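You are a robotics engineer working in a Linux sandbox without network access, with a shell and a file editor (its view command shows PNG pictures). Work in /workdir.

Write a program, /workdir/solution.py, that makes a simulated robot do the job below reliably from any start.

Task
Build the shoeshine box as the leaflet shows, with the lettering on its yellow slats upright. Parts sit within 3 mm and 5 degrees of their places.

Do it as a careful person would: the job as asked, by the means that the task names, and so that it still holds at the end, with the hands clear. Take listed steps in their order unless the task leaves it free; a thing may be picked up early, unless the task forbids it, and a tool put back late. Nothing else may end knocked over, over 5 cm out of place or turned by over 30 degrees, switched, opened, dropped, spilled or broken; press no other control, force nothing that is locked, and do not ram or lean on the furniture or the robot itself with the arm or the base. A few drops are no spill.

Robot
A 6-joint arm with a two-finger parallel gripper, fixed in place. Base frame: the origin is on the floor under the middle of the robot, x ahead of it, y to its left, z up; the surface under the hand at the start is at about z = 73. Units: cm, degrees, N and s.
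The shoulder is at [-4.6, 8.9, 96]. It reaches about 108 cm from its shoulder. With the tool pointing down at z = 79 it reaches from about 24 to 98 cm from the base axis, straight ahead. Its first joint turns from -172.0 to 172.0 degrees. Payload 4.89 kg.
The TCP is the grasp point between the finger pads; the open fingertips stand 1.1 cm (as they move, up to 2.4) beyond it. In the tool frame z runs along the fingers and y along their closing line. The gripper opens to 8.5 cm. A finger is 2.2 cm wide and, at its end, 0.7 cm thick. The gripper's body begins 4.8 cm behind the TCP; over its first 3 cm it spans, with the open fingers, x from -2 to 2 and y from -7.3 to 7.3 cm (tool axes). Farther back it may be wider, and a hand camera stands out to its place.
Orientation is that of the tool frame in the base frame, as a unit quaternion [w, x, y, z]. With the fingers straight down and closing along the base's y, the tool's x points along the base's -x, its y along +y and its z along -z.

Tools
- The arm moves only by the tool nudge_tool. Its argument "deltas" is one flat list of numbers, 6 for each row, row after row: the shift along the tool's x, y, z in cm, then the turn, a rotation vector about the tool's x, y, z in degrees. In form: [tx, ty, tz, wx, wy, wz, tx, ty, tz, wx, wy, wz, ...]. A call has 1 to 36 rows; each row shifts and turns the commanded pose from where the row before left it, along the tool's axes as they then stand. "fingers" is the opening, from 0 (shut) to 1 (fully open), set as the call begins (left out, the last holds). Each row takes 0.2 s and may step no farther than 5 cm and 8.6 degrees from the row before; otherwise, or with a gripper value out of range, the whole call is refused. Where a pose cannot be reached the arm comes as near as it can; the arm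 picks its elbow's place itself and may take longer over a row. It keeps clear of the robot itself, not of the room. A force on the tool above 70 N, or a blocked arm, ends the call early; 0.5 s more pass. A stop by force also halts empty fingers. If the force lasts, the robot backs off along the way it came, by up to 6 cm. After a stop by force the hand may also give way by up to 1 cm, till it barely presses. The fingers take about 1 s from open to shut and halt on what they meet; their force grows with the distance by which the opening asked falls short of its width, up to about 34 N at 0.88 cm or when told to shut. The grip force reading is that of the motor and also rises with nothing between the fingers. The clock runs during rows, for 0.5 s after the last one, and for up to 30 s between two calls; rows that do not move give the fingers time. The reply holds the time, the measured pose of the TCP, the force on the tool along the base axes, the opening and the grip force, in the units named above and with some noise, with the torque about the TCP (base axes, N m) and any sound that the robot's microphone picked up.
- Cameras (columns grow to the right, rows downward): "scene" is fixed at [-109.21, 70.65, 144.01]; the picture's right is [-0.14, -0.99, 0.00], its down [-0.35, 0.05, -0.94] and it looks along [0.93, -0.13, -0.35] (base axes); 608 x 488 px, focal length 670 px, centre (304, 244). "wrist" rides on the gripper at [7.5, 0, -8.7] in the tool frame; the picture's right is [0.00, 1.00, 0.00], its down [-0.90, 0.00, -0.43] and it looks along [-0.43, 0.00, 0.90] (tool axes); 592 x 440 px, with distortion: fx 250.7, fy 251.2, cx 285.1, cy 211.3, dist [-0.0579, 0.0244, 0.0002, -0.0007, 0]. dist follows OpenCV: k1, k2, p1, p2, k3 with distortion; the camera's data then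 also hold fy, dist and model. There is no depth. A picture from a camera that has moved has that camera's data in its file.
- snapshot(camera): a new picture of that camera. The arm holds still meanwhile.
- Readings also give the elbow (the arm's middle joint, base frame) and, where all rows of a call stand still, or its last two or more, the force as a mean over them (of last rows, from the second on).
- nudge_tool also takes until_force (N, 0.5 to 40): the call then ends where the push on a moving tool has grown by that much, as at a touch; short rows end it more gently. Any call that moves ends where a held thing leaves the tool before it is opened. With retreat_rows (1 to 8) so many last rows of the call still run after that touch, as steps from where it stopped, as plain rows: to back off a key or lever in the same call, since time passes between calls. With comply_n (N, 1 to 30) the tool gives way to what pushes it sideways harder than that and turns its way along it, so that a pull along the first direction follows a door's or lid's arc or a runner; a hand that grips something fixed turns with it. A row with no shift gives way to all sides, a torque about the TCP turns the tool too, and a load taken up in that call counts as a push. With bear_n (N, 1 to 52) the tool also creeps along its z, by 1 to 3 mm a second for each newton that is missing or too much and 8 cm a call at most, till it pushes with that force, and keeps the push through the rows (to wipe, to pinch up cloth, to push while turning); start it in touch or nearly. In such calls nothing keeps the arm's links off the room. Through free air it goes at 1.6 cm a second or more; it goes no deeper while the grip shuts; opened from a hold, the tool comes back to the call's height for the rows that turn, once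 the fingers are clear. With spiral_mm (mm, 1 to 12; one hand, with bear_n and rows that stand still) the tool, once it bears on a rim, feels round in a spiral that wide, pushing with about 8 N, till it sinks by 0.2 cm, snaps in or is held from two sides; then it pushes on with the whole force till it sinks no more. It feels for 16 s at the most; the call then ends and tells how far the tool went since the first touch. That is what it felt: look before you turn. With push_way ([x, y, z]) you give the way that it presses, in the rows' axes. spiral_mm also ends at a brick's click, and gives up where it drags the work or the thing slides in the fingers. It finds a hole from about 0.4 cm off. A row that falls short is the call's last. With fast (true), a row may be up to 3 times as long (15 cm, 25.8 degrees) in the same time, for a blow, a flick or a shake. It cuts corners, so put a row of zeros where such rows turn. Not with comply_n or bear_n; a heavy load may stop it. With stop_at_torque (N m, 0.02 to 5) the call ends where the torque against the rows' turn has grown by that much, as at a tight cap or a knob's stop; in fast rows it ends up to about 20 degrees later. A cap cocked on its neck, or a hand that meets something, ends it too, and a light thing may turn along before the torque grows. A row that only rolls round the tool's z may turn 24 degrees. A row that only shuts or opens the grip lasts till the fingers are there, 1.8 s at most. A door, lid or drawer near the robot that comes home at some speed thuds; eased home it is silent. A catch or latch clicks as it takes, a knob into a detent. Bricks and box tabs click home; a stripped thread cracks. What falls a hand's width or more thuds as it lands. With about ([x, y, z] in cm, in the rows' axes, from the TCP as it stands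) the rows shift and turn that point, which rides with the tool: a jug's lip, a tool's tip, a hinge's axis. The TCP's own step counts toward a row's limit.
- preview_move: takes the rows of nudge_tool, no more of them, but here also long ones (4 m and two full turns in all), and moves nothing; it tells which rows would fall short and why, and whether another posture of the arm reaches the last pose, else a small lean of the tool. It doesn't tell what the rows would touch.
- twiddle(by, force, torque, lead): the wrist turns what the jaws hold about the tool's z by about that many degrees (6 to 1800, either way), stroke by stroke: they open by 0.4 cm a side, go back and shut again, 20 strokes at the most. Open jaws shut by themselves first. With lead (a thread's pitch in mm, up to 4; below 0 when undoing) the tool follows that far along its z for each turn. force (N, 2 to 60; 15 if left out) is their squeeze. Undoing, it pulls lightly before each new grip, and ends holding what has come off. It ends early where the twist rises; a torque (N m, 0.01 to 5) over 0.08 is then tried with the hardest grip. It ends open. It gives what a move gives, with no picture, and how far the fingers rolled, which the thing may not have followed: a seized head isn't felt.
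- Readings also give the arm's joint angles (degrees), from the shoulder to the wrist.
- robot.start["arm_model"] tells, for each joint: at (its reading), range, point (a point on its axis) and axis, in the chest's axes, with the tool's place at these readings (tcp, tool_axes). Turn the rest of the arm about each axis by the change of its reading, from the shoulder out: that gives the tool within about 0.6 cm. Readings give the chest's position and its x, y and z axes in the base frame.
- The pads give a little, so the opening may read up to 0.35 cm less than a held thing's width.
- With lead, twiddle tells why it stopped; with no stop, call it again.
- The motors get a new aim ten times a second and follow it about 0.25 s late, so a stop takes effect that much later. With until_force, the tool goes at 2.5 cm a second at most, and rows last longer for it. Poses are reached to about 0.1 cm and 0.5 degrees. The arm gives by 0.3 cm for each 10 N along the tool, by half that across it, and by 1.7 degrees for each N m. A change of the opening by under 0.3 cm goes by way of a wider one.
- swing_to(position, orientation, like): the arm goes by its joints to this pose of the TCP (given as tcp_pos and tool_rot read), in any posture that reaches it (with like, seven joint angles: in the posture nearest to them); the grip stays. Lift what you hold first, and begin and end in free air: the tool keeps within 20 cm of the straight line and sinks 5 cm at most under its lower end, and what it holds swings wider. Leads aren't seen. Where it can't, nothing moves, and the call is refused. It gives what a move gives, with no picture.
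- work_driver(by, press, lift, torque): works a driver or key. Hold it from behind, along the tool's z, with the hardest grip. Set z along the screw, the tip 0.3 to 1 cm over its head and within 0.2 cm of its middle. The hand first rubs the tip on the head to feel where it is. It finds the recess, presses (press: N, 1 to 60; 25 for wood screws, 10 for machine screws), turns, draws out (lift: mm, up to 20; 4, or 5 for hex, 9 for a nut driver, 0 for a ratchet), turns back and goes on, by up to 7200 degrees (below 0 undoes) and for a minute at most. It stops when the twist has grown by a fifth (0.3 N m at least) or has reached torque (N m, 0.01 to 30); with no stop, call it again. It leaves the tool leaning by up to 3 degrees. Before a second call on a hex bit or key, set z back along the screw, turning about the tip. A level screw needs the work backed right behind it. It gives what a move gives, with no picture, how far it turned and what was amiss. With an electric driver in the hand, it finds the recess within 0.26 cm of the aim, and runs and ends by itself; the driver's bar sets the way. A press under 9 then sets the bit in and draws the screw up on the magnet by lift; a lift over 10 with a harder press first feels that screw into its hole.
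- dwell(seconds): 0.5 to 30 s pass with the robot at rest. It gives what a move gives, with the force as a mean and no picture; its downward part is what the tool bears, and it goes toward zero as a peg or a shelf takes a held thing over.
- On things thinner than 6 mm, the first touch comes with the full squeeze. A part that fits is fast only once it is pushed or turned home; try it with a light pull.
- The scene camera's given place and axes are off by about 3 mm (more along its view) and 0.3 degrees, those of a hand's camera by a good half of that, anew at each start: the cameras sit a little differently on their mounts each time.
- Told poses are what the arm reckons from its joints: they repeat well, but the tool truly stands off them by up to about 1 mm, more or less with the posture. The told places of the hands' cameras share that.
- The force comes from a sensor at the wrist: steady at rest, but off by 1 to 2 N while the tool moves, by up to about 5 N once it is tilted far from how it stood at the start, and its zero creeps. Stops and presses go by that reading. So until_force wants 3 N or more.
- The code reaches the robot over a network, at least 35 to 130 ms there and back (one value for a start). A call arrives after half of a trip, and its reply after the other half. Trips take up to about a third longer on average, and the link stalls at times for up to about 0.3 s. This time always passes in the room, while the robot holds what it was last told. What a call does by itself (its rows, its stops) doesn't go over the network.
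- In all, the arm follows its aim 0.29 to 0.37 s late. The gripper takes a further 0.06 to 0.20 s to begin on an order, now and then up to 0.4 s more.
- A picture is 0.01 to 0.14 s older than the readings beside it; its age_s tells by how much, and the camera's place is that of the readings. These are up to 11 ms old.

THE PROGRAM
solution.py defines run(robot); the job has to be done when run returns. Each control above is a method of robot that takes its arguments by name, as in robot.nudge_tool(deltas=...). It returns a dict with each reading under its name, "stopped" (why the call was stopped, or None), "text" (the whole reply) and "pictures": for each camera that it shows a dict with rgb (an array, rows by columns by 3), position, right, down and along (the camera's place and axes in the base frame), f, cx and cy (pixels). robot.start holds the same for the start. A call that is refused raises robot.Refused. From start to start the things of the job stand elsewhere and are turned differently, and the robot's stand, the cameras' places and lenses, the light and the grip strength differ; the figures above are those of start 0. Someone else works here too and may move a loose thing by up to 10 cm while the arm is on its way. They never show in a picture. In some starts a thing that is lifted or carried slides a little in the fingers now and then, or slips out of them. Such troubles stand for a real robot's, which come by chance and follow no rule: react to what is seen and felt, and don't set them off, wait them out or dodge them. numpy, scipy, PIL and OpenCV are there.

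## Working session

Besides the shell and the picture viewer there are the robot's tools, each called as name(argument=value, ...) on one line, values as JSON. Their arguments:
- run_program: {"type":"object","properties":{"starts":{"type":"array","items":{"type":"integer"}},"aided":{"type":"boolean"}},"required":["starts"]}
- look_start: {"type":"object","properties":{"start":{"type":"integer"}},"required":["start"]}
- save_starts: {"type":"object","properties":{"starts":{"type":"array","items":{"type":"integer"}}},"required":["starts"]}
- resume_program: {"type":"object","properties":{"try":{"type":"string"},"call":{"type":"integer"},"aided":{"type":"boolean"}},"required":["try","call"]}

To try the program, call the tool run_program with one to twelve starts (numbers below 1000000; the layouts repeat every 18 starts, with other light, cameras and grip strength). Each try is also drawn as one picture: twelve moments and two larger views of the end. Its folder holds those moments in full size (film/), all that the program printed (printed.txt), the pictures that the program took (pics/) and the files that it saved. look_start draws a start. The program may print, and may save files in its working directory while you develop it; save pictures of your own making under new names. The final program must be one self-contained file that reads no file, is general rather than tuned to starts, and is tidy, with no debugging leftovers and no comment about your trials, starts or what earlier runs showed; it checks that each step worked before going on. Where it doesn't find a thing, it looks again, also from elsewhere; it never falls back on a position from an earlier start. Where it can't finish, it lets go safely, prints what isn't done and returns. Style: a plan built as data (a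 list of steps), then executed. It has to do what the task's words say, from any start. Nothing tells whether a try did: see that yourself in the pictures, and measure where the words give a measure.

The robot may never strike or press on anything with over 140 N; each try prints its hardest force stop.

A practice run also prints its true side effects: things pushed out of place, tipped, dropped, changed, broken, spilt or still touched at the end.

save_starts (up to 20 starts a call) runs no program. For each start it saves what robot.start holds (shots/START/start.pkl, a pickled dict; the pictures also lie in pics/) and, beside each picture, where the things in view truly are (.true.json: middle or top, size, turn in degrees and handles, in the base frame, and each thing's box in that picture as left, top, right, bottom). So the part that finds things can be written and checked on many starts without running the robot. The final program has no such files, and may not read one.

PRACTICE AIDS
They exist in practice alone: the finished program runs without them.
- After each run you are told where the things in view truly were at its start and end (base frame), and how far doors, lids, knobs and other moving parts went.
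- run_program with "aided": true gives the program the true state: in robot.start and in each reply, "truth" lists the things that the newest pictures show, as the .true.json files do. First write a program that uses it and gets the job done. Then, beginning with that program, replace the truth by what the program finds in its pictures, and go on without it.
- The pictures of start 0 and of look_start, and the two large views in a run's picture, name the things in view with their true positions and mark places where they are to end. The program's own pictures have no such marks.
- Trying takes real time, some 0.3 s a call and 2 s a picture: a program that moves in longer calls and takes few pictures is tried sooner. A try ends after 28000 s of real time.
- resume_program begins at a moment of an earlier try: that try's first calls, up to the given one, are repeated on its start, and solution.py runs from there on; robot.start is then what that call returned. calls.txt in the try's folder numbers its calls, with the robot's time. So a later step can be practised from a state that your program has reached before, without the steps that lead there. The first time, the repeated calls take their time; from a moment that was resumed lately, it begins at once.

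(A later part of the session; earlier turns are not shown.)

View /workdir/v/letters.png

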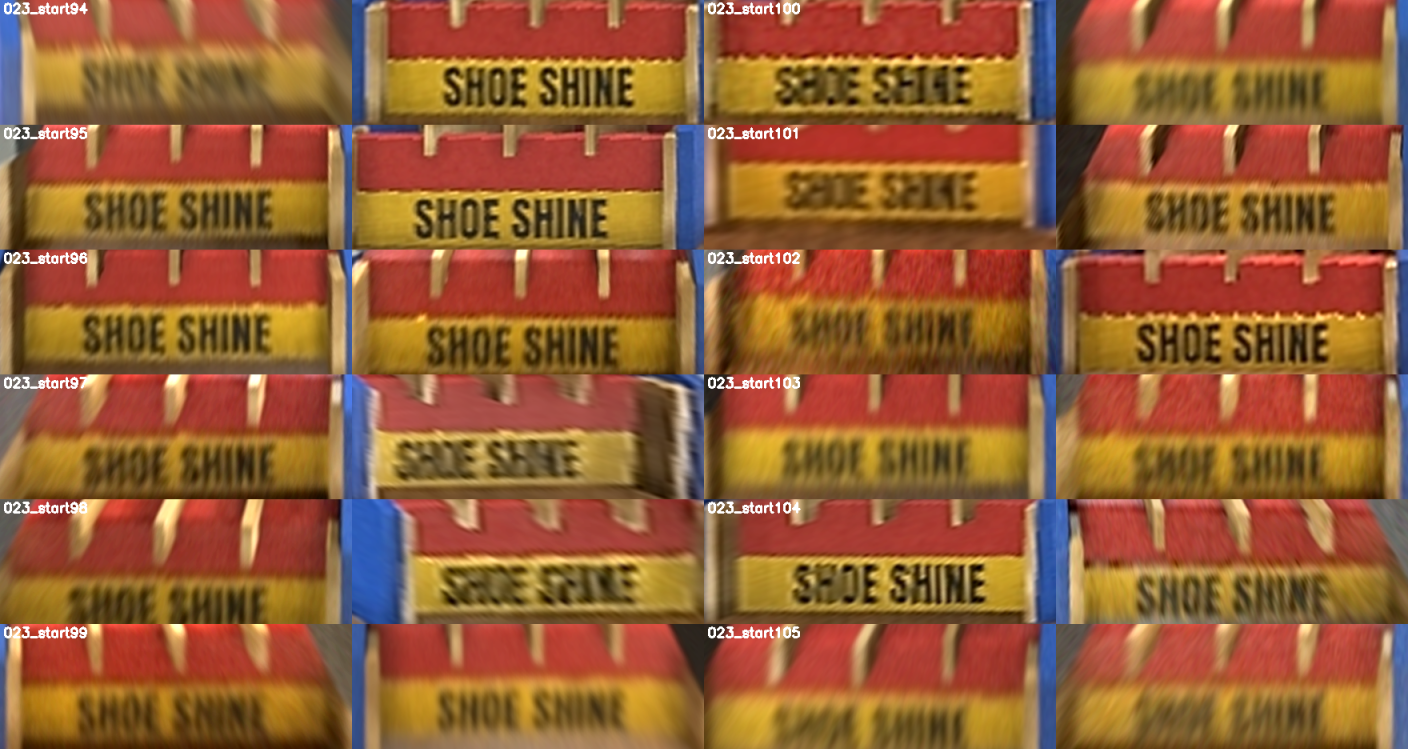

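```bash
cd /workdir; sed -n 1,60p runs/023_start97/log.txt | cut -c1-190
```

```text
[23] survey 14 [(array([ 0.07,  0.12, -0.24]), array([-0.11, -0.05, -0.07])), (array([ 0.23, -0.23,  0.52]), array([ 0.15,  0.46, -0.26]))]
[23] first end panel JOB stand_up notched slat [ 5.9 67.  74.2] tilt 60 cost 9.6 w 3.5 5.4 slant 0 2s
[27]   confirm notched slat [(0.87, 95)] [ 0.02  0.   -0.04] [0.1 0.4 0.1]
[30]   confirm notched slat [(0.74, 88)] [ 0.04 -0.02  0.01] [ 0.1  0.1 -0. ]
[35]   closed 5.39 [-0.3   0.71  0.42] [-0.    0.   -0.02]
[35] NOTE first end panel: the fingers missed the notched slat
[35]   let_go
[45]   found notched slat [ 5.9 67.  74.7] 45 up [-0.    0.01  1.  ] 0.91
[45] first end panel JOB insert end panel [46.4 23.8 81.3] tilt 0 cost 0.0 w 1.2 3.2 slant 0 4s
[48]   confirm end panel [(0.6, 215)] [-0.04  0.04 -0.02] [ 0.3  0.2 -0. ]
[51]   confirm end panel [(0.51, 214)] [ 0.03 -0.    0.  ] [ 0.  -0.1  0.1]
[55]   closed 1.19 [-0.03  0.39  0.41] [-0.13  0.01  0.18]
[58]   load [(0.66, 76), (0.78, 128)] [-0.   -0.01  0.24] [ 0.1 -0.2 -0. ] bite 3.45
[62]   load [(0.64, 76), (0.88, 206)] [-0.08  0.   -0.16] [ 0.  -0.3 -0. ] bite 3.61
[68]   press -0.16 [-2.77 -2.12 15.93] [-0.09, 0.11, -0.01]
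[71]   load [(0.62, 75), (0.89, 152)] [-0.05 -0.   -0.04] [ 0.  -0.4 -0. ] bite 3.65
[75]   sits first end panel True [(0.58, 171), (0.9, 175)] [ 0.01 -0.02 -0.05] [0.  0.1 0.2]
[75] second end panel JOB insert end panel [51.7 18.5 81.3] tilt 0 cost 0.0 w 1.2 3.2 slant 0 1s
[79]   confirm end panel [(0.57, 216)] [0.   0.04 0.  ] [ 0.2  0.1 -0. ]
[82]   confirm end panel [(0.53, 214)] [ 0.02 -0.01  0.  ] [-0.   0.1  0. ]
[86]   closed 1.19 [0.37 0.66 0.63] [-0.11 -0.03  0.12]
[89]   load [(0.5, 114), (0.78, 125)] [ 0.03 -0.   -0.02] [-0.   0.2  0. ] bite 3.64
[93]   load [(0.46, 114), (0.78, 131)] [ 0.04 -0.01 -0.  ] [ 0.   0.2 -0. ] bite 3.64
[101]   press -0.04 [-1.42 -1.33 10.59] [-0.18, 0.02, -0.04]
[104]   load [(0.45, 108), (0.74, 81)] [-0.01 -0.01  0.03] [ 0.1 -0.  -0. ] bite 3.61
[108]   sits second end panel True [(0.44, 199), (0.79, 103)] [ 0.02 -0.02 -0.07] [-0.2 -0.3  0. ]
[108] first yellow slat JOB insert yellow slat [19.1 56.1 75.2] tilt 0 cost 1.2 w 0.8 2.8 slant 0 1s
[112]   confirm yellow slat [(0.83, 124)] [0.04 0.   0.02] [ 0.1 -0.   0. ]
[115]   confirm yellow slat [(0.84, 112)] [-0.    0.01  0.03] [-0. -0. -0.]
[119]   closed 0.81 [-0.12  0.58  0.56] [-0.09 -0.08 -0.02]
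[122]   load [(0.76, 40), (0.94, 93)] [0.03 0.   0.05] [ 0.   0.1 -0. ] bite 2.19
[127]   load [(0.77, 43), (0.9, 60)] [ 0.01 -0.    0.03] [-0.  0.  0.] bite 2.16
[139]   press -0.05 [-1.77 -1.6  15.57] [-0.23, 0.02, -0.06]
[142]   load [(0.61, 21), (0.0, 0)] [0.13 0.   0.59] [-0.   7.7 -0. ] bite 2.16
[148]   load [(0.77, 44), (0.9, 58)] [-0.16 -0.   -0.55] [ 0.  -7.3 -0. ] bite 2.17
[161]   press 0.0 [-1.24 -0.54 10.87] [-0.08, 0.22, -0.01]
[164]   load [(0.55, 19), (0.0, 0)] [ 0.14 -0.    0.54] [-0.   7.9 -0. ] bite 2.23
[170]   load [(0.78, 44), (0.9, 57)] [-0.12 -0.   -0.5 ] [ 0.  -7.4  0. ] bite 2.18
[181]   press -0.0 [-1.41 -1.8  10.7 ] [0.03, 0.14, -0.03]
[184]   load [(0.51, 14), (0.0, 0)] [ 0.01 -0.    0.71] [-0.  0.  0.] bite 1.47
[189]   load [(0.77, 41), (0.9, 62)] [-0.03 -0.01 -0.63] [-0. -0.  0.] bite 2.1
[200]   press -0.12 [-2.99  0.72 12.32] [0.06, 0.12, -0.04]
[203]   load [(0.57, 20), (0.0, 0)] [0.15 0.   0.56] [ 0.   7.6 -0. ] bite 2.14
[209]   load [(0.77, 43), (0.89, 56)] [-0.14 -0.   -0.57] [ 0.  -7.2 -0. ] bite 2.17
[219]   press -0.06 [ 2.57 -2.68 10.4 ] [-0.02, 0.18, -0.01]
[222]   load [(0.48, 16), (0.0, 0)] [0.15 0.   0.56] [-0.   7.8 -0. ] bite 2.21
[228]   load [(0.77, 41), (0.9, 57)] [-0.15 -0.01 -0.56] [ 0.  -7.3  0. ] bite 2.24
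[228]   box 0.87 [-0.12 -0.03  0.02] [ 0.1 -0.   0.2]
[241]   press -0.05 [-1.2  -2.96 11.06] [-0.05, 0.17, 0.0]
[244]   load [(0.51, 14), (0.0, 0)] [0.02 0.   0.64] [-0.  -0.2 -0. ] bite 1.58
[245] NOTE first yellow slat: the yellow slat does not go into its seat
[245]   let_go
[245]   set_down
[250]   load [(0.79, 40), (0.94, 90)] [-0.02  0.   -0.57] [0.  0.3 0. ] bite 2.18
[255] STOP  stopped in row 11: the force on the tool changed b [22.24, 59.29, 77.23] [-0.1, -0.1, 0.5]
[259]   confirm yellow slat [(0.88, 124)] [ 0.06 -0.03  0.08] [ 0.5 -0.5  0.1]
[269] first yellow slat JOB insert yellow slat [19.2 56.1 75.4] tilt 1 cost 1.5 w 0.8 2.8 slant 1 1s
[272]   confirm yellow slat [(0.92, 96)] [-0.07 -0.05 -0.01] [-0.4  0.4 -0.1]
[275]   confirm yellow slat [(0.91, 88)] [-0.02 -0.02  0.  ] [-0.2  0.2 -0. ]
[279]   closed 0.81 [-1.82  0.9   0.32] [-0.11  0.01  0.01]
```

```bash
cd /workdir && grep -n -A45 "top board JOB" runs/023_start101/log.txt | cut -c1-190 | head -90; grep -B10 -A14 "cannot reach" runs/023_start98/log.txt | cut -c1-190
```

```text
101:[387] top board JOB insert top board [16.9 62.8 75.1] tilt 0 cost 0.0 w 5.6 7.6 slant 0 0s
102-[392]   confirm top board [(0.95, 201)] [-0.01 -0.04  0.02] [0.1 0.  0. ]
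103-[395]   confirm top board [(0.96, 177)] [ 0.01  0.   -0.03] [-0. -0.  0.]
104-[399]   closed 5.6 [ 0.48  0.5  -0.36] [-0.01 -0.04  0.01]
105-[402]   load [(0.92, 67), (0.9, 137)] [0.   0.   0.02] [0.1 0.1 0. ] bite 1.8
106-[407]   load [(0.88, 65), (0.8, 122)] [-0.01  0.01 -0.  ] [ 0.1 -0.   0.1] bite 1.8
107-[410] STOP  stopped in row 9: the force on the tool changed by [45.87, 32.53, 90.3] [-0.1, 0.4, 0.0]
108-[414]   press 0.6 [-1.45 -0.06 14.91] [0.01, 0.05, 0.01]
109-[417]   load [(0.9, 69), (0.86, 128)] [ 0.01  0.   -0.04] [-0.   2.7 -0. ] bite 1.84
110-[422]   load [(0.88, 66), (0.82, 121)] [-0.    0.   -0.02] [ 0.1  0.  -0. ] bite 1.86
111-[428] STOP  stopped in row 10: the force on the tool changed b [45.93, 32.5, 90.25] [-0.6, -0.2, 0.4]
112-[431]   press 0.64 [-1.11 -0.21  9.39] [0.09, -0.08, -0.03]
113-[434]   load [(0.89, 72), (0.84, 125)] [-0.02  0.   -0.  ] [-0.1  3.1 -0. ] bite 1.86
114-[439]   load [(0.92, 71), (0.83, 122)] [-0.03  0.    0.02] [ 0.1  0.  -0. ] bite 1.85
115-[442] STOP  stopped in row 6: the force on the tool changed by [46.22, 32.68, 90.87] [1.2, -0.1, -0.4]
116-[445]   press 1.28 [-0.54 -0.11  9.32] [0.13, 0.0, -0.04]
117-[448]   load [(0.88, 73), (0.8, 121)] [ 0.02  0.   -0.  ] [-0.2 -0.   0. ] bite 1.85
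118-[452]   load [(0.92, 72), (0.82, 122)] [0.02 0.   0.01] [ 0.3  0.  -0. ] bite 1.84
119-[458] STOP  stopped in row 10: the force on the tool changed b [45.79, 32.45, 90.22] [-0.4, -0.3, 0.0]
120-[461]   press 0.59 [ 0.86 -0.63  8.58] [-0.14, 0.15, -0.01]
121-[464]   load [(0.89, 77), (0.84, 125)] [-0.02  0.   -0.04] [-0.3  2.8  0. ] bite 1.88
122-[469]   load [(0.91, 82), (0.84, 119)] [-0.    0.    0.01] [ 0.3 -0.  -0.1] bite 1.87
123-[473] STOP  stopped in row 9: the force on the tool changed by [45.85, 32.7, 90.18] [0.3, -0.2, 0.7]
124-[476]   press 0.61 [-0.11 -1.34  9.26] [-0.13, 0.0, 0.01]
125-[479]   load [(0.9, 82), (0.83, 123)] [-0.03  0.   -0.04] [-0.2  2.8  0. ] bite 1.91
126-[484]   load [(0.86, 85), (0.87, 135)] [-0.02 -0.01  0.41] [-0.2 -1.7  0.1] bite 1.5
127-[489] STOP  stopped in row 9: the force on the tool changed by [45.71, 32.21, 90.58] [-0.1, 1.0, 1.1]
128-[492]   press 0.65 [-1.25  0.66  8.25] [-0.08, -0.05, 0.12]
129-[495]   load [(0.86, 91), (0.83, 129)] [-0.04 -0.01 -0.02] [0.  3.2 0. ] bite 1.53
130-[496] NOTE top board: the top board does not go into its seat
131-[496]   let_go
132-[496]   set_down
133-[501]   load [(0.94, 110), (0.91, 129)] [0.21 0.   0.62] [-0.1  0.1 -0.1] bite 0.9
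134-[505] STOP  stopped in row 10: the force on the tool changed b [17.05, 62.94, 76.85] [0.3, 0.4, -0.1]
135-[509]   confirm top board [(0.94, 177)] [ 0.05 -0.03 -0.  ] [-0.1 -0.1 -0.3]
136:[519] top board JOB insert top board [16.9 62.7 75.1] tilt 0 cost 0.0 w 5.6 7.6 slant 0 0s
137-[524]   confirm top board [(0.95, 201)] [-0.03 -0.02 -0.  ] [0. 0. 0.]
138-[527]   confirm top board [(0.95, 171)] [ 0.03 -0.01  0.  ] [0.  0.1 0. ]
139-[531]   closed 5.6 [-0.05 -0.01 -0.22] [ 0.02 -0.12 -0.03]
140-[534]   load [(0.91, 65), (0.9, 137)] [ 0.01  0.01 -0.  ] [ 0.   0.1 -0. ] bite 1.78
141-[539]   load [(0.87, 66), (0.83, 124)] [-0.08 -0.    0.09] [-0.5 -0.1  0. ] bite 1.69
142-[545]   press 0.05 [-1.56 -0.44  8.93] [0.07, -0.02, -0.04]
143-[548]   load [(0.89, 66), (0.88, 129)] [-0.02 -0.01  0.01] [-0.1 -0.  -0. ] bite 1.69
144-[552]   sits top board True [(0.91, 167), (0.88, 207)] [ 0.05 -0.03  0.04] [0.2 0.  0.2]
145-[552] heel tread JOB insert heel tread [15.7 77.8 74.6] tilt 3 cost 0.0 w 7.4 8.5 slant 3 0s
146-[557]   confirm heel tread [(0.78, 163)] [ 0.09 -0.06  0.07] [0.  0.2 0.4]
147-[559]   confirm heel tread [(0.64, 163)] [-0.02  0.02 -0.04] [-0.  -0.5  0. ]
148-[563]   closed 7.4 [-0.01  0.02  2.05] [-0.11  0.04 -0.03]
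149-[566]   load [(0.72, 76), (0.86, 42)] [-0.03 -0.    0.11] [0.7 2.4 0.3] bite 1.25
150-[571]   load [(0.7, 77), (0.74, 25)] [-0.01 -0.   -0.01] [0.3 0.8 0.4] bite 1.26
151-[577]   press -0.05 [-1.34  0.15 14.4 ] [0.05, 0.03, 0.0]
152-[580]   load [(0.74, 74), (0.68, 15)] [ 0.01 -0.   -0.05] [ 0.4 -0.4 -0.1] bite 1.31
153-[584]   sits heel tread True [(0.59, 163), (0.74, 109)] [ 0.13 -0.03  0.09] [1.1 1.2 0.7]
154-[584] sole tread JOB insert sole tread [42.2 60.  74.5] tilt 2 cost 0.0 w 5.7 7.7 slant 2 0s
155-[587]   confirm sole tread [(0.8, 216)] [ 0.05 -0.14  0.13] [0.2 0.1 0.3]
156-[590]   confirm sole tread [(0.79, 216)] [ 0.03 -0.03 -0.01] [0.1 0.  0. ]
157-[594]   closed 5.72 [-0.14  0.03 -0.28] [ 0.15 -0.08  0.07]
158-[597]   load [(0.63, 150), (0.83, 34)] [ 0.01 -0.01  0.17] [ 1.  -1.4 -0.4] bite 0.7
159-[597] NOTE sole tread: the sole tread cannot reach its seat as it is held
160-[597]   let_go
161-[597]   set_down
162-[603] STOP  stopped in row 11: the force on the tool changed b [42.13, 60.07, 76.67] [-0.4, 0.4, 0.0]
163-[607]   confirm sole tread [(0.79, 216)] [ 0.    0.03 -0.  ] [ 0.6 -0.2 -0.4]
164-[617] sole tread JOB insert sole tread [42.3 59.9 74.7] tilt 1 cost 0.0 w 5.7 7.7 slant 1 0s
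165-[620]   confirm sole tread [(0.87, 215)] [-0.16  0.19 -0.  ] [-0.1 -0.2 -0.1]
166-[623]   confirm sole tread [(0.82, 215)] [-0.   -0.03 -0.04] [0.2 0.1 0. ]
167-[627]   closed 5.72 [-0.71  0.32 -0.24] [-0.02  0.03 -0.02]
168-[630]   load [(0.64, 151), (0.83, 31)] [0.04 0.01 0.14] [-0.8 -0.5  0.1] bite 0.63
169-[634]   load [(0.68, 147), (0.8, 26)] [-0.06 -0.   -0.07] [-0.1 -0.1  0.1] bite 0.69
170-[641]   press 0.04 [-1.77 -0.66 10.95] [-0.16, -0.09, -0.02]
171-[644]   load [(0.68, 148), (0.49, 29)] [ 0.03 -0.01  0.02] [0.1 0.3 0.1] bite 0.67
172-[648]   sits sole tread True [(0.77, 215), (0.63, 130)] [-0.02 -0.06  0.14] [ 0.5  1.3 -0.2]
173-[648]   inspect
174-[659]   sits first end panel True [(0.17, 15), (0.69, 99), (0.64, 99), (0.47, 62), (0.74, 86)] [-0.   -0.01 -0.01] [ 0.1 -0.2  0.1]
175-[659]   sits second end panel True [(0.63, 90), (0.66, 59), (0.46, 13), (0.71, 90), (0.81, 90)] [-0.01 -0.01 -0.  ] [ 0.  -0.1  0. ]
176-[659]   sits first yellow slat True [(0.8, 49), (0.75, 45), (0.07, 16), (0.0, 0), (0.0, 0)] [-0.03  0.05  0.  ] [-0.  0. -0.]
177-[659]   sits second yellow slat True [(0.08, 17), (0.0, 0), (0.89, 48), (0.87, 45), (0.0, 0)] [-0.01  0.01  0.  ] [ 0.1  0.  -0. ]
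178-[659]   sits first notched slat True [(0.88, 95), (0.77, 89), (0.0, 0), (0.0, 0), (0.09, 18)] [0.02 0.05 0.  ] [-0. -0. -0.]
179-[659]   sits second notched slat True [(0.0, 0), (0.0, 0), (0.91, 94), (0.78, 99), (0.86, 48)] [ 0.03  0.02 -0.  ] [ 0. -0. -0.]
180-[659]   sits first divider True [(0.45, 53), (0.62, 43), (0.71, 56), (0.37, 24), (0.7, 30)] [0.16 0.   0.01] [-0.1 -0.7 -0.1]
181-[659]   sits second divider True [(0.67, 52), (0.73, 24), (0.67, 54), (0.72, 44), (0.89, 47)] [0.15 0.03 0.06] [ 0.1 -0.9  0. ]
[290]   load [(0.25, 33), (0.74, 48)] [ 0.04 -0.   -0.12] [-0.   0.5 -0. ] bite 1.76
[294]   load [(0.5, 32), (0.91, 95)] [-0.01 -0.01  0.16] [-0.  -0.3  0. ] bite 1.59
[302]   press 0.05 [-1.56 -2.14 10.68] [0.04, 0.08, 0.0]
[305]   load [(0.73, 26), (0.81, 31)] [-0.01 -0.01  0.02] [-0.  -0.1  0. ] bite 1.56
[309]   sits first divider True [(0.87, 82), (0.84, 49)] [-0.02 -0.02  0.03] [-0.1  0.   0.1]
[309] second divider JOB insert divider [65.3 37.5 77.7] tilt 2 cost 1.8 w 0.6 2.6 slant 10 1s
[313]   confirm divider [(0.85, 70)] [0.   0.   0.02] [0.  0.  0.3]
[316]   confirm divider [(0.77, 70)] [-0.02  0.02  0.01] [-0.1 -0.1  0. ]
[320]   closed 0.6 [-1.45  0.78  0.41] [0.01 0.09 0.01]
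[323]   load [(0.74, 38), (0.86, 58)] [ 0.07 -0.01  0.11] [-0.   1.7 -0.1] bite 2.27
[323] NOTE second divider: the divider cannot reach its seat as it is held
[323]   let_go
[323]   set_down
[326] STOP  stopped in row 10: the force on the tool changed b [63.92, 36.36, 82.35] [-1.6, 0.0, 0.6]
[330]   confirm divider [(0.66, 70)] [-0.05 -0.09  0.04] [ 0.2 -0.  -0.1]
[339]   loose divider False [(0.7, 104), (0.77, 109), (0.69, 104), (0.78, 111)] [ 0.08  0.05 -0.23] [ 1.9 -0.1  0.2]
[339] second divider JOB insert divider [65.3 37.5 77.6] tilt 0 cost 2.3 w 0.6 2.6 slant 0 1s
[343]   confirm divider [(0.78, 82)] [-0.03  0.03  0.01] [-0.1 -0.  -0.1]
[346]   confirm divider [(0.75, 82)] [-0.03  0.04  0.  ] [-0.2 -0.1  0.1]
[350]   closed 0.6 [-0.13 -1.03  1.01] [-0.03  0.11  0.09]
[353]   load [(0.14, 33), (0.79, 53)] [-0.01 -0.   -0.03] [ 0.   0.1 -0. ] bite 1.83
[357]   load [(0.68, 32), (0.87, 76)] [-0.01 -0.    0.03] [0.  0.1 0. ] bite 1.8
[364] STOP  stopped in row 3: the force on the tool changed by [37.91, 49.71, 83.46] [-0.6, -0.7, 1.7]
[367]   press 0.02 [-2.34 -1.88 12.37] [-0.06, 0.05, 0.01]
[370]   load [(0.79, 25), (0.66, 10)] [-0.   -0.   -0.04] [-0.   0.1  0. ] bite 1.84
```

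```bash
cd /workdir && cat dev/show.py | head -40; python dev/show.py 023_start97 141 183 147 126 -z; cp v/show.png v/a.png; python dev/show.py 023_start101 406 416 460 538 -z; cp v/show.png v/b.png
```

```text
# usage: show.py RUN call [call ...]  -> v/show.png with the believed poses drawn
exec(open('/workdir/dev/lib.py').read())
SH=dict(SHAPES,leaflet=LEAFLET)
def mkview(s):
    v=View.__new__(View); v.device=Camera(None); v.device.mount=s['mount']; v.device.balance=s['balance']
    v.tool,v.width,v.told,v.f,v.centre=s['tool'],s['width'],s['told'],s['f'],s['centre']
    v.lens=np.array([[v.f,0,v.centre[0]],[0,v.f,v.centre[1]],[0,0,1]])
    v.image=cv2.imdecode(s['jpg'],1).astype(np.float32); v.size=np.array(v.image.shape[1::-1])
    v.clear=np.unpackbits(s['clear'])[:v.size.prod()].reshape(v.size[::-1]); v.paint(); return v
def shots(run): return {s['call']:s for s in pickle.load(open(f'/workdir/runs/{run}/shots.pkl','rb'))}
def things_of(s): return [Thing(SH[n],T) for n,T,h in s['things']]
if __name__=='__main__':
    S=shots(sys.argv[1]); ims=[]; args=sys.argv[2:]
    plain='-p' in args; zoom='-z' in args; args=[a for a in args if a[0]!='-']
    if not args: print([(c,s['camera'][0]) for c,s in S.items()]); sys.exit()
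    for a in args:
        c=min(S,key=lambda c:abs(c-int(a))); s=S[c]; v=mkview(s)
        im=draw(v,[] if plain else things_of(s),scale=3 if zoom else 2)
        if s['camera']=='scene':
            u,w=(v.project(s['tool'][:3,3]-[0,0,8])[0]*(3 if zoom else 2)).astype(int); u=np.clip(u,240,im.shape[1]-240); w=np.clip(w,180,im.shape[0]-180)
            im=im[w-180:w+180,u-240:u+240]
        elif zoom:
            u,w=(v.project(apply(s['tool'],[0,0,4]))[0]*3).astype(int); w=np.clip(w,345,im.shape[0]-345); im=im[w-345:w+345,u-460:u+460]
        im=cv2.resize(im,(800,600) if len(args)<5 else (600,450),interpolation=cv2.INTER_AREA)
        cv2.putText(im,str(c),(5,25),0,0.8,(0,255,255),2); ims.append(im)
    n=2 if len(ims)<5 else 3; n=min(n,len(ims))
    while len(ims)%n: ims.append(ims[0]*0)
    cv2.imwrite('/workdir/v/show.png',np.vstack([np.hstack(ims[i:i+n]) for i in range(0,len(ims),n)]))
```

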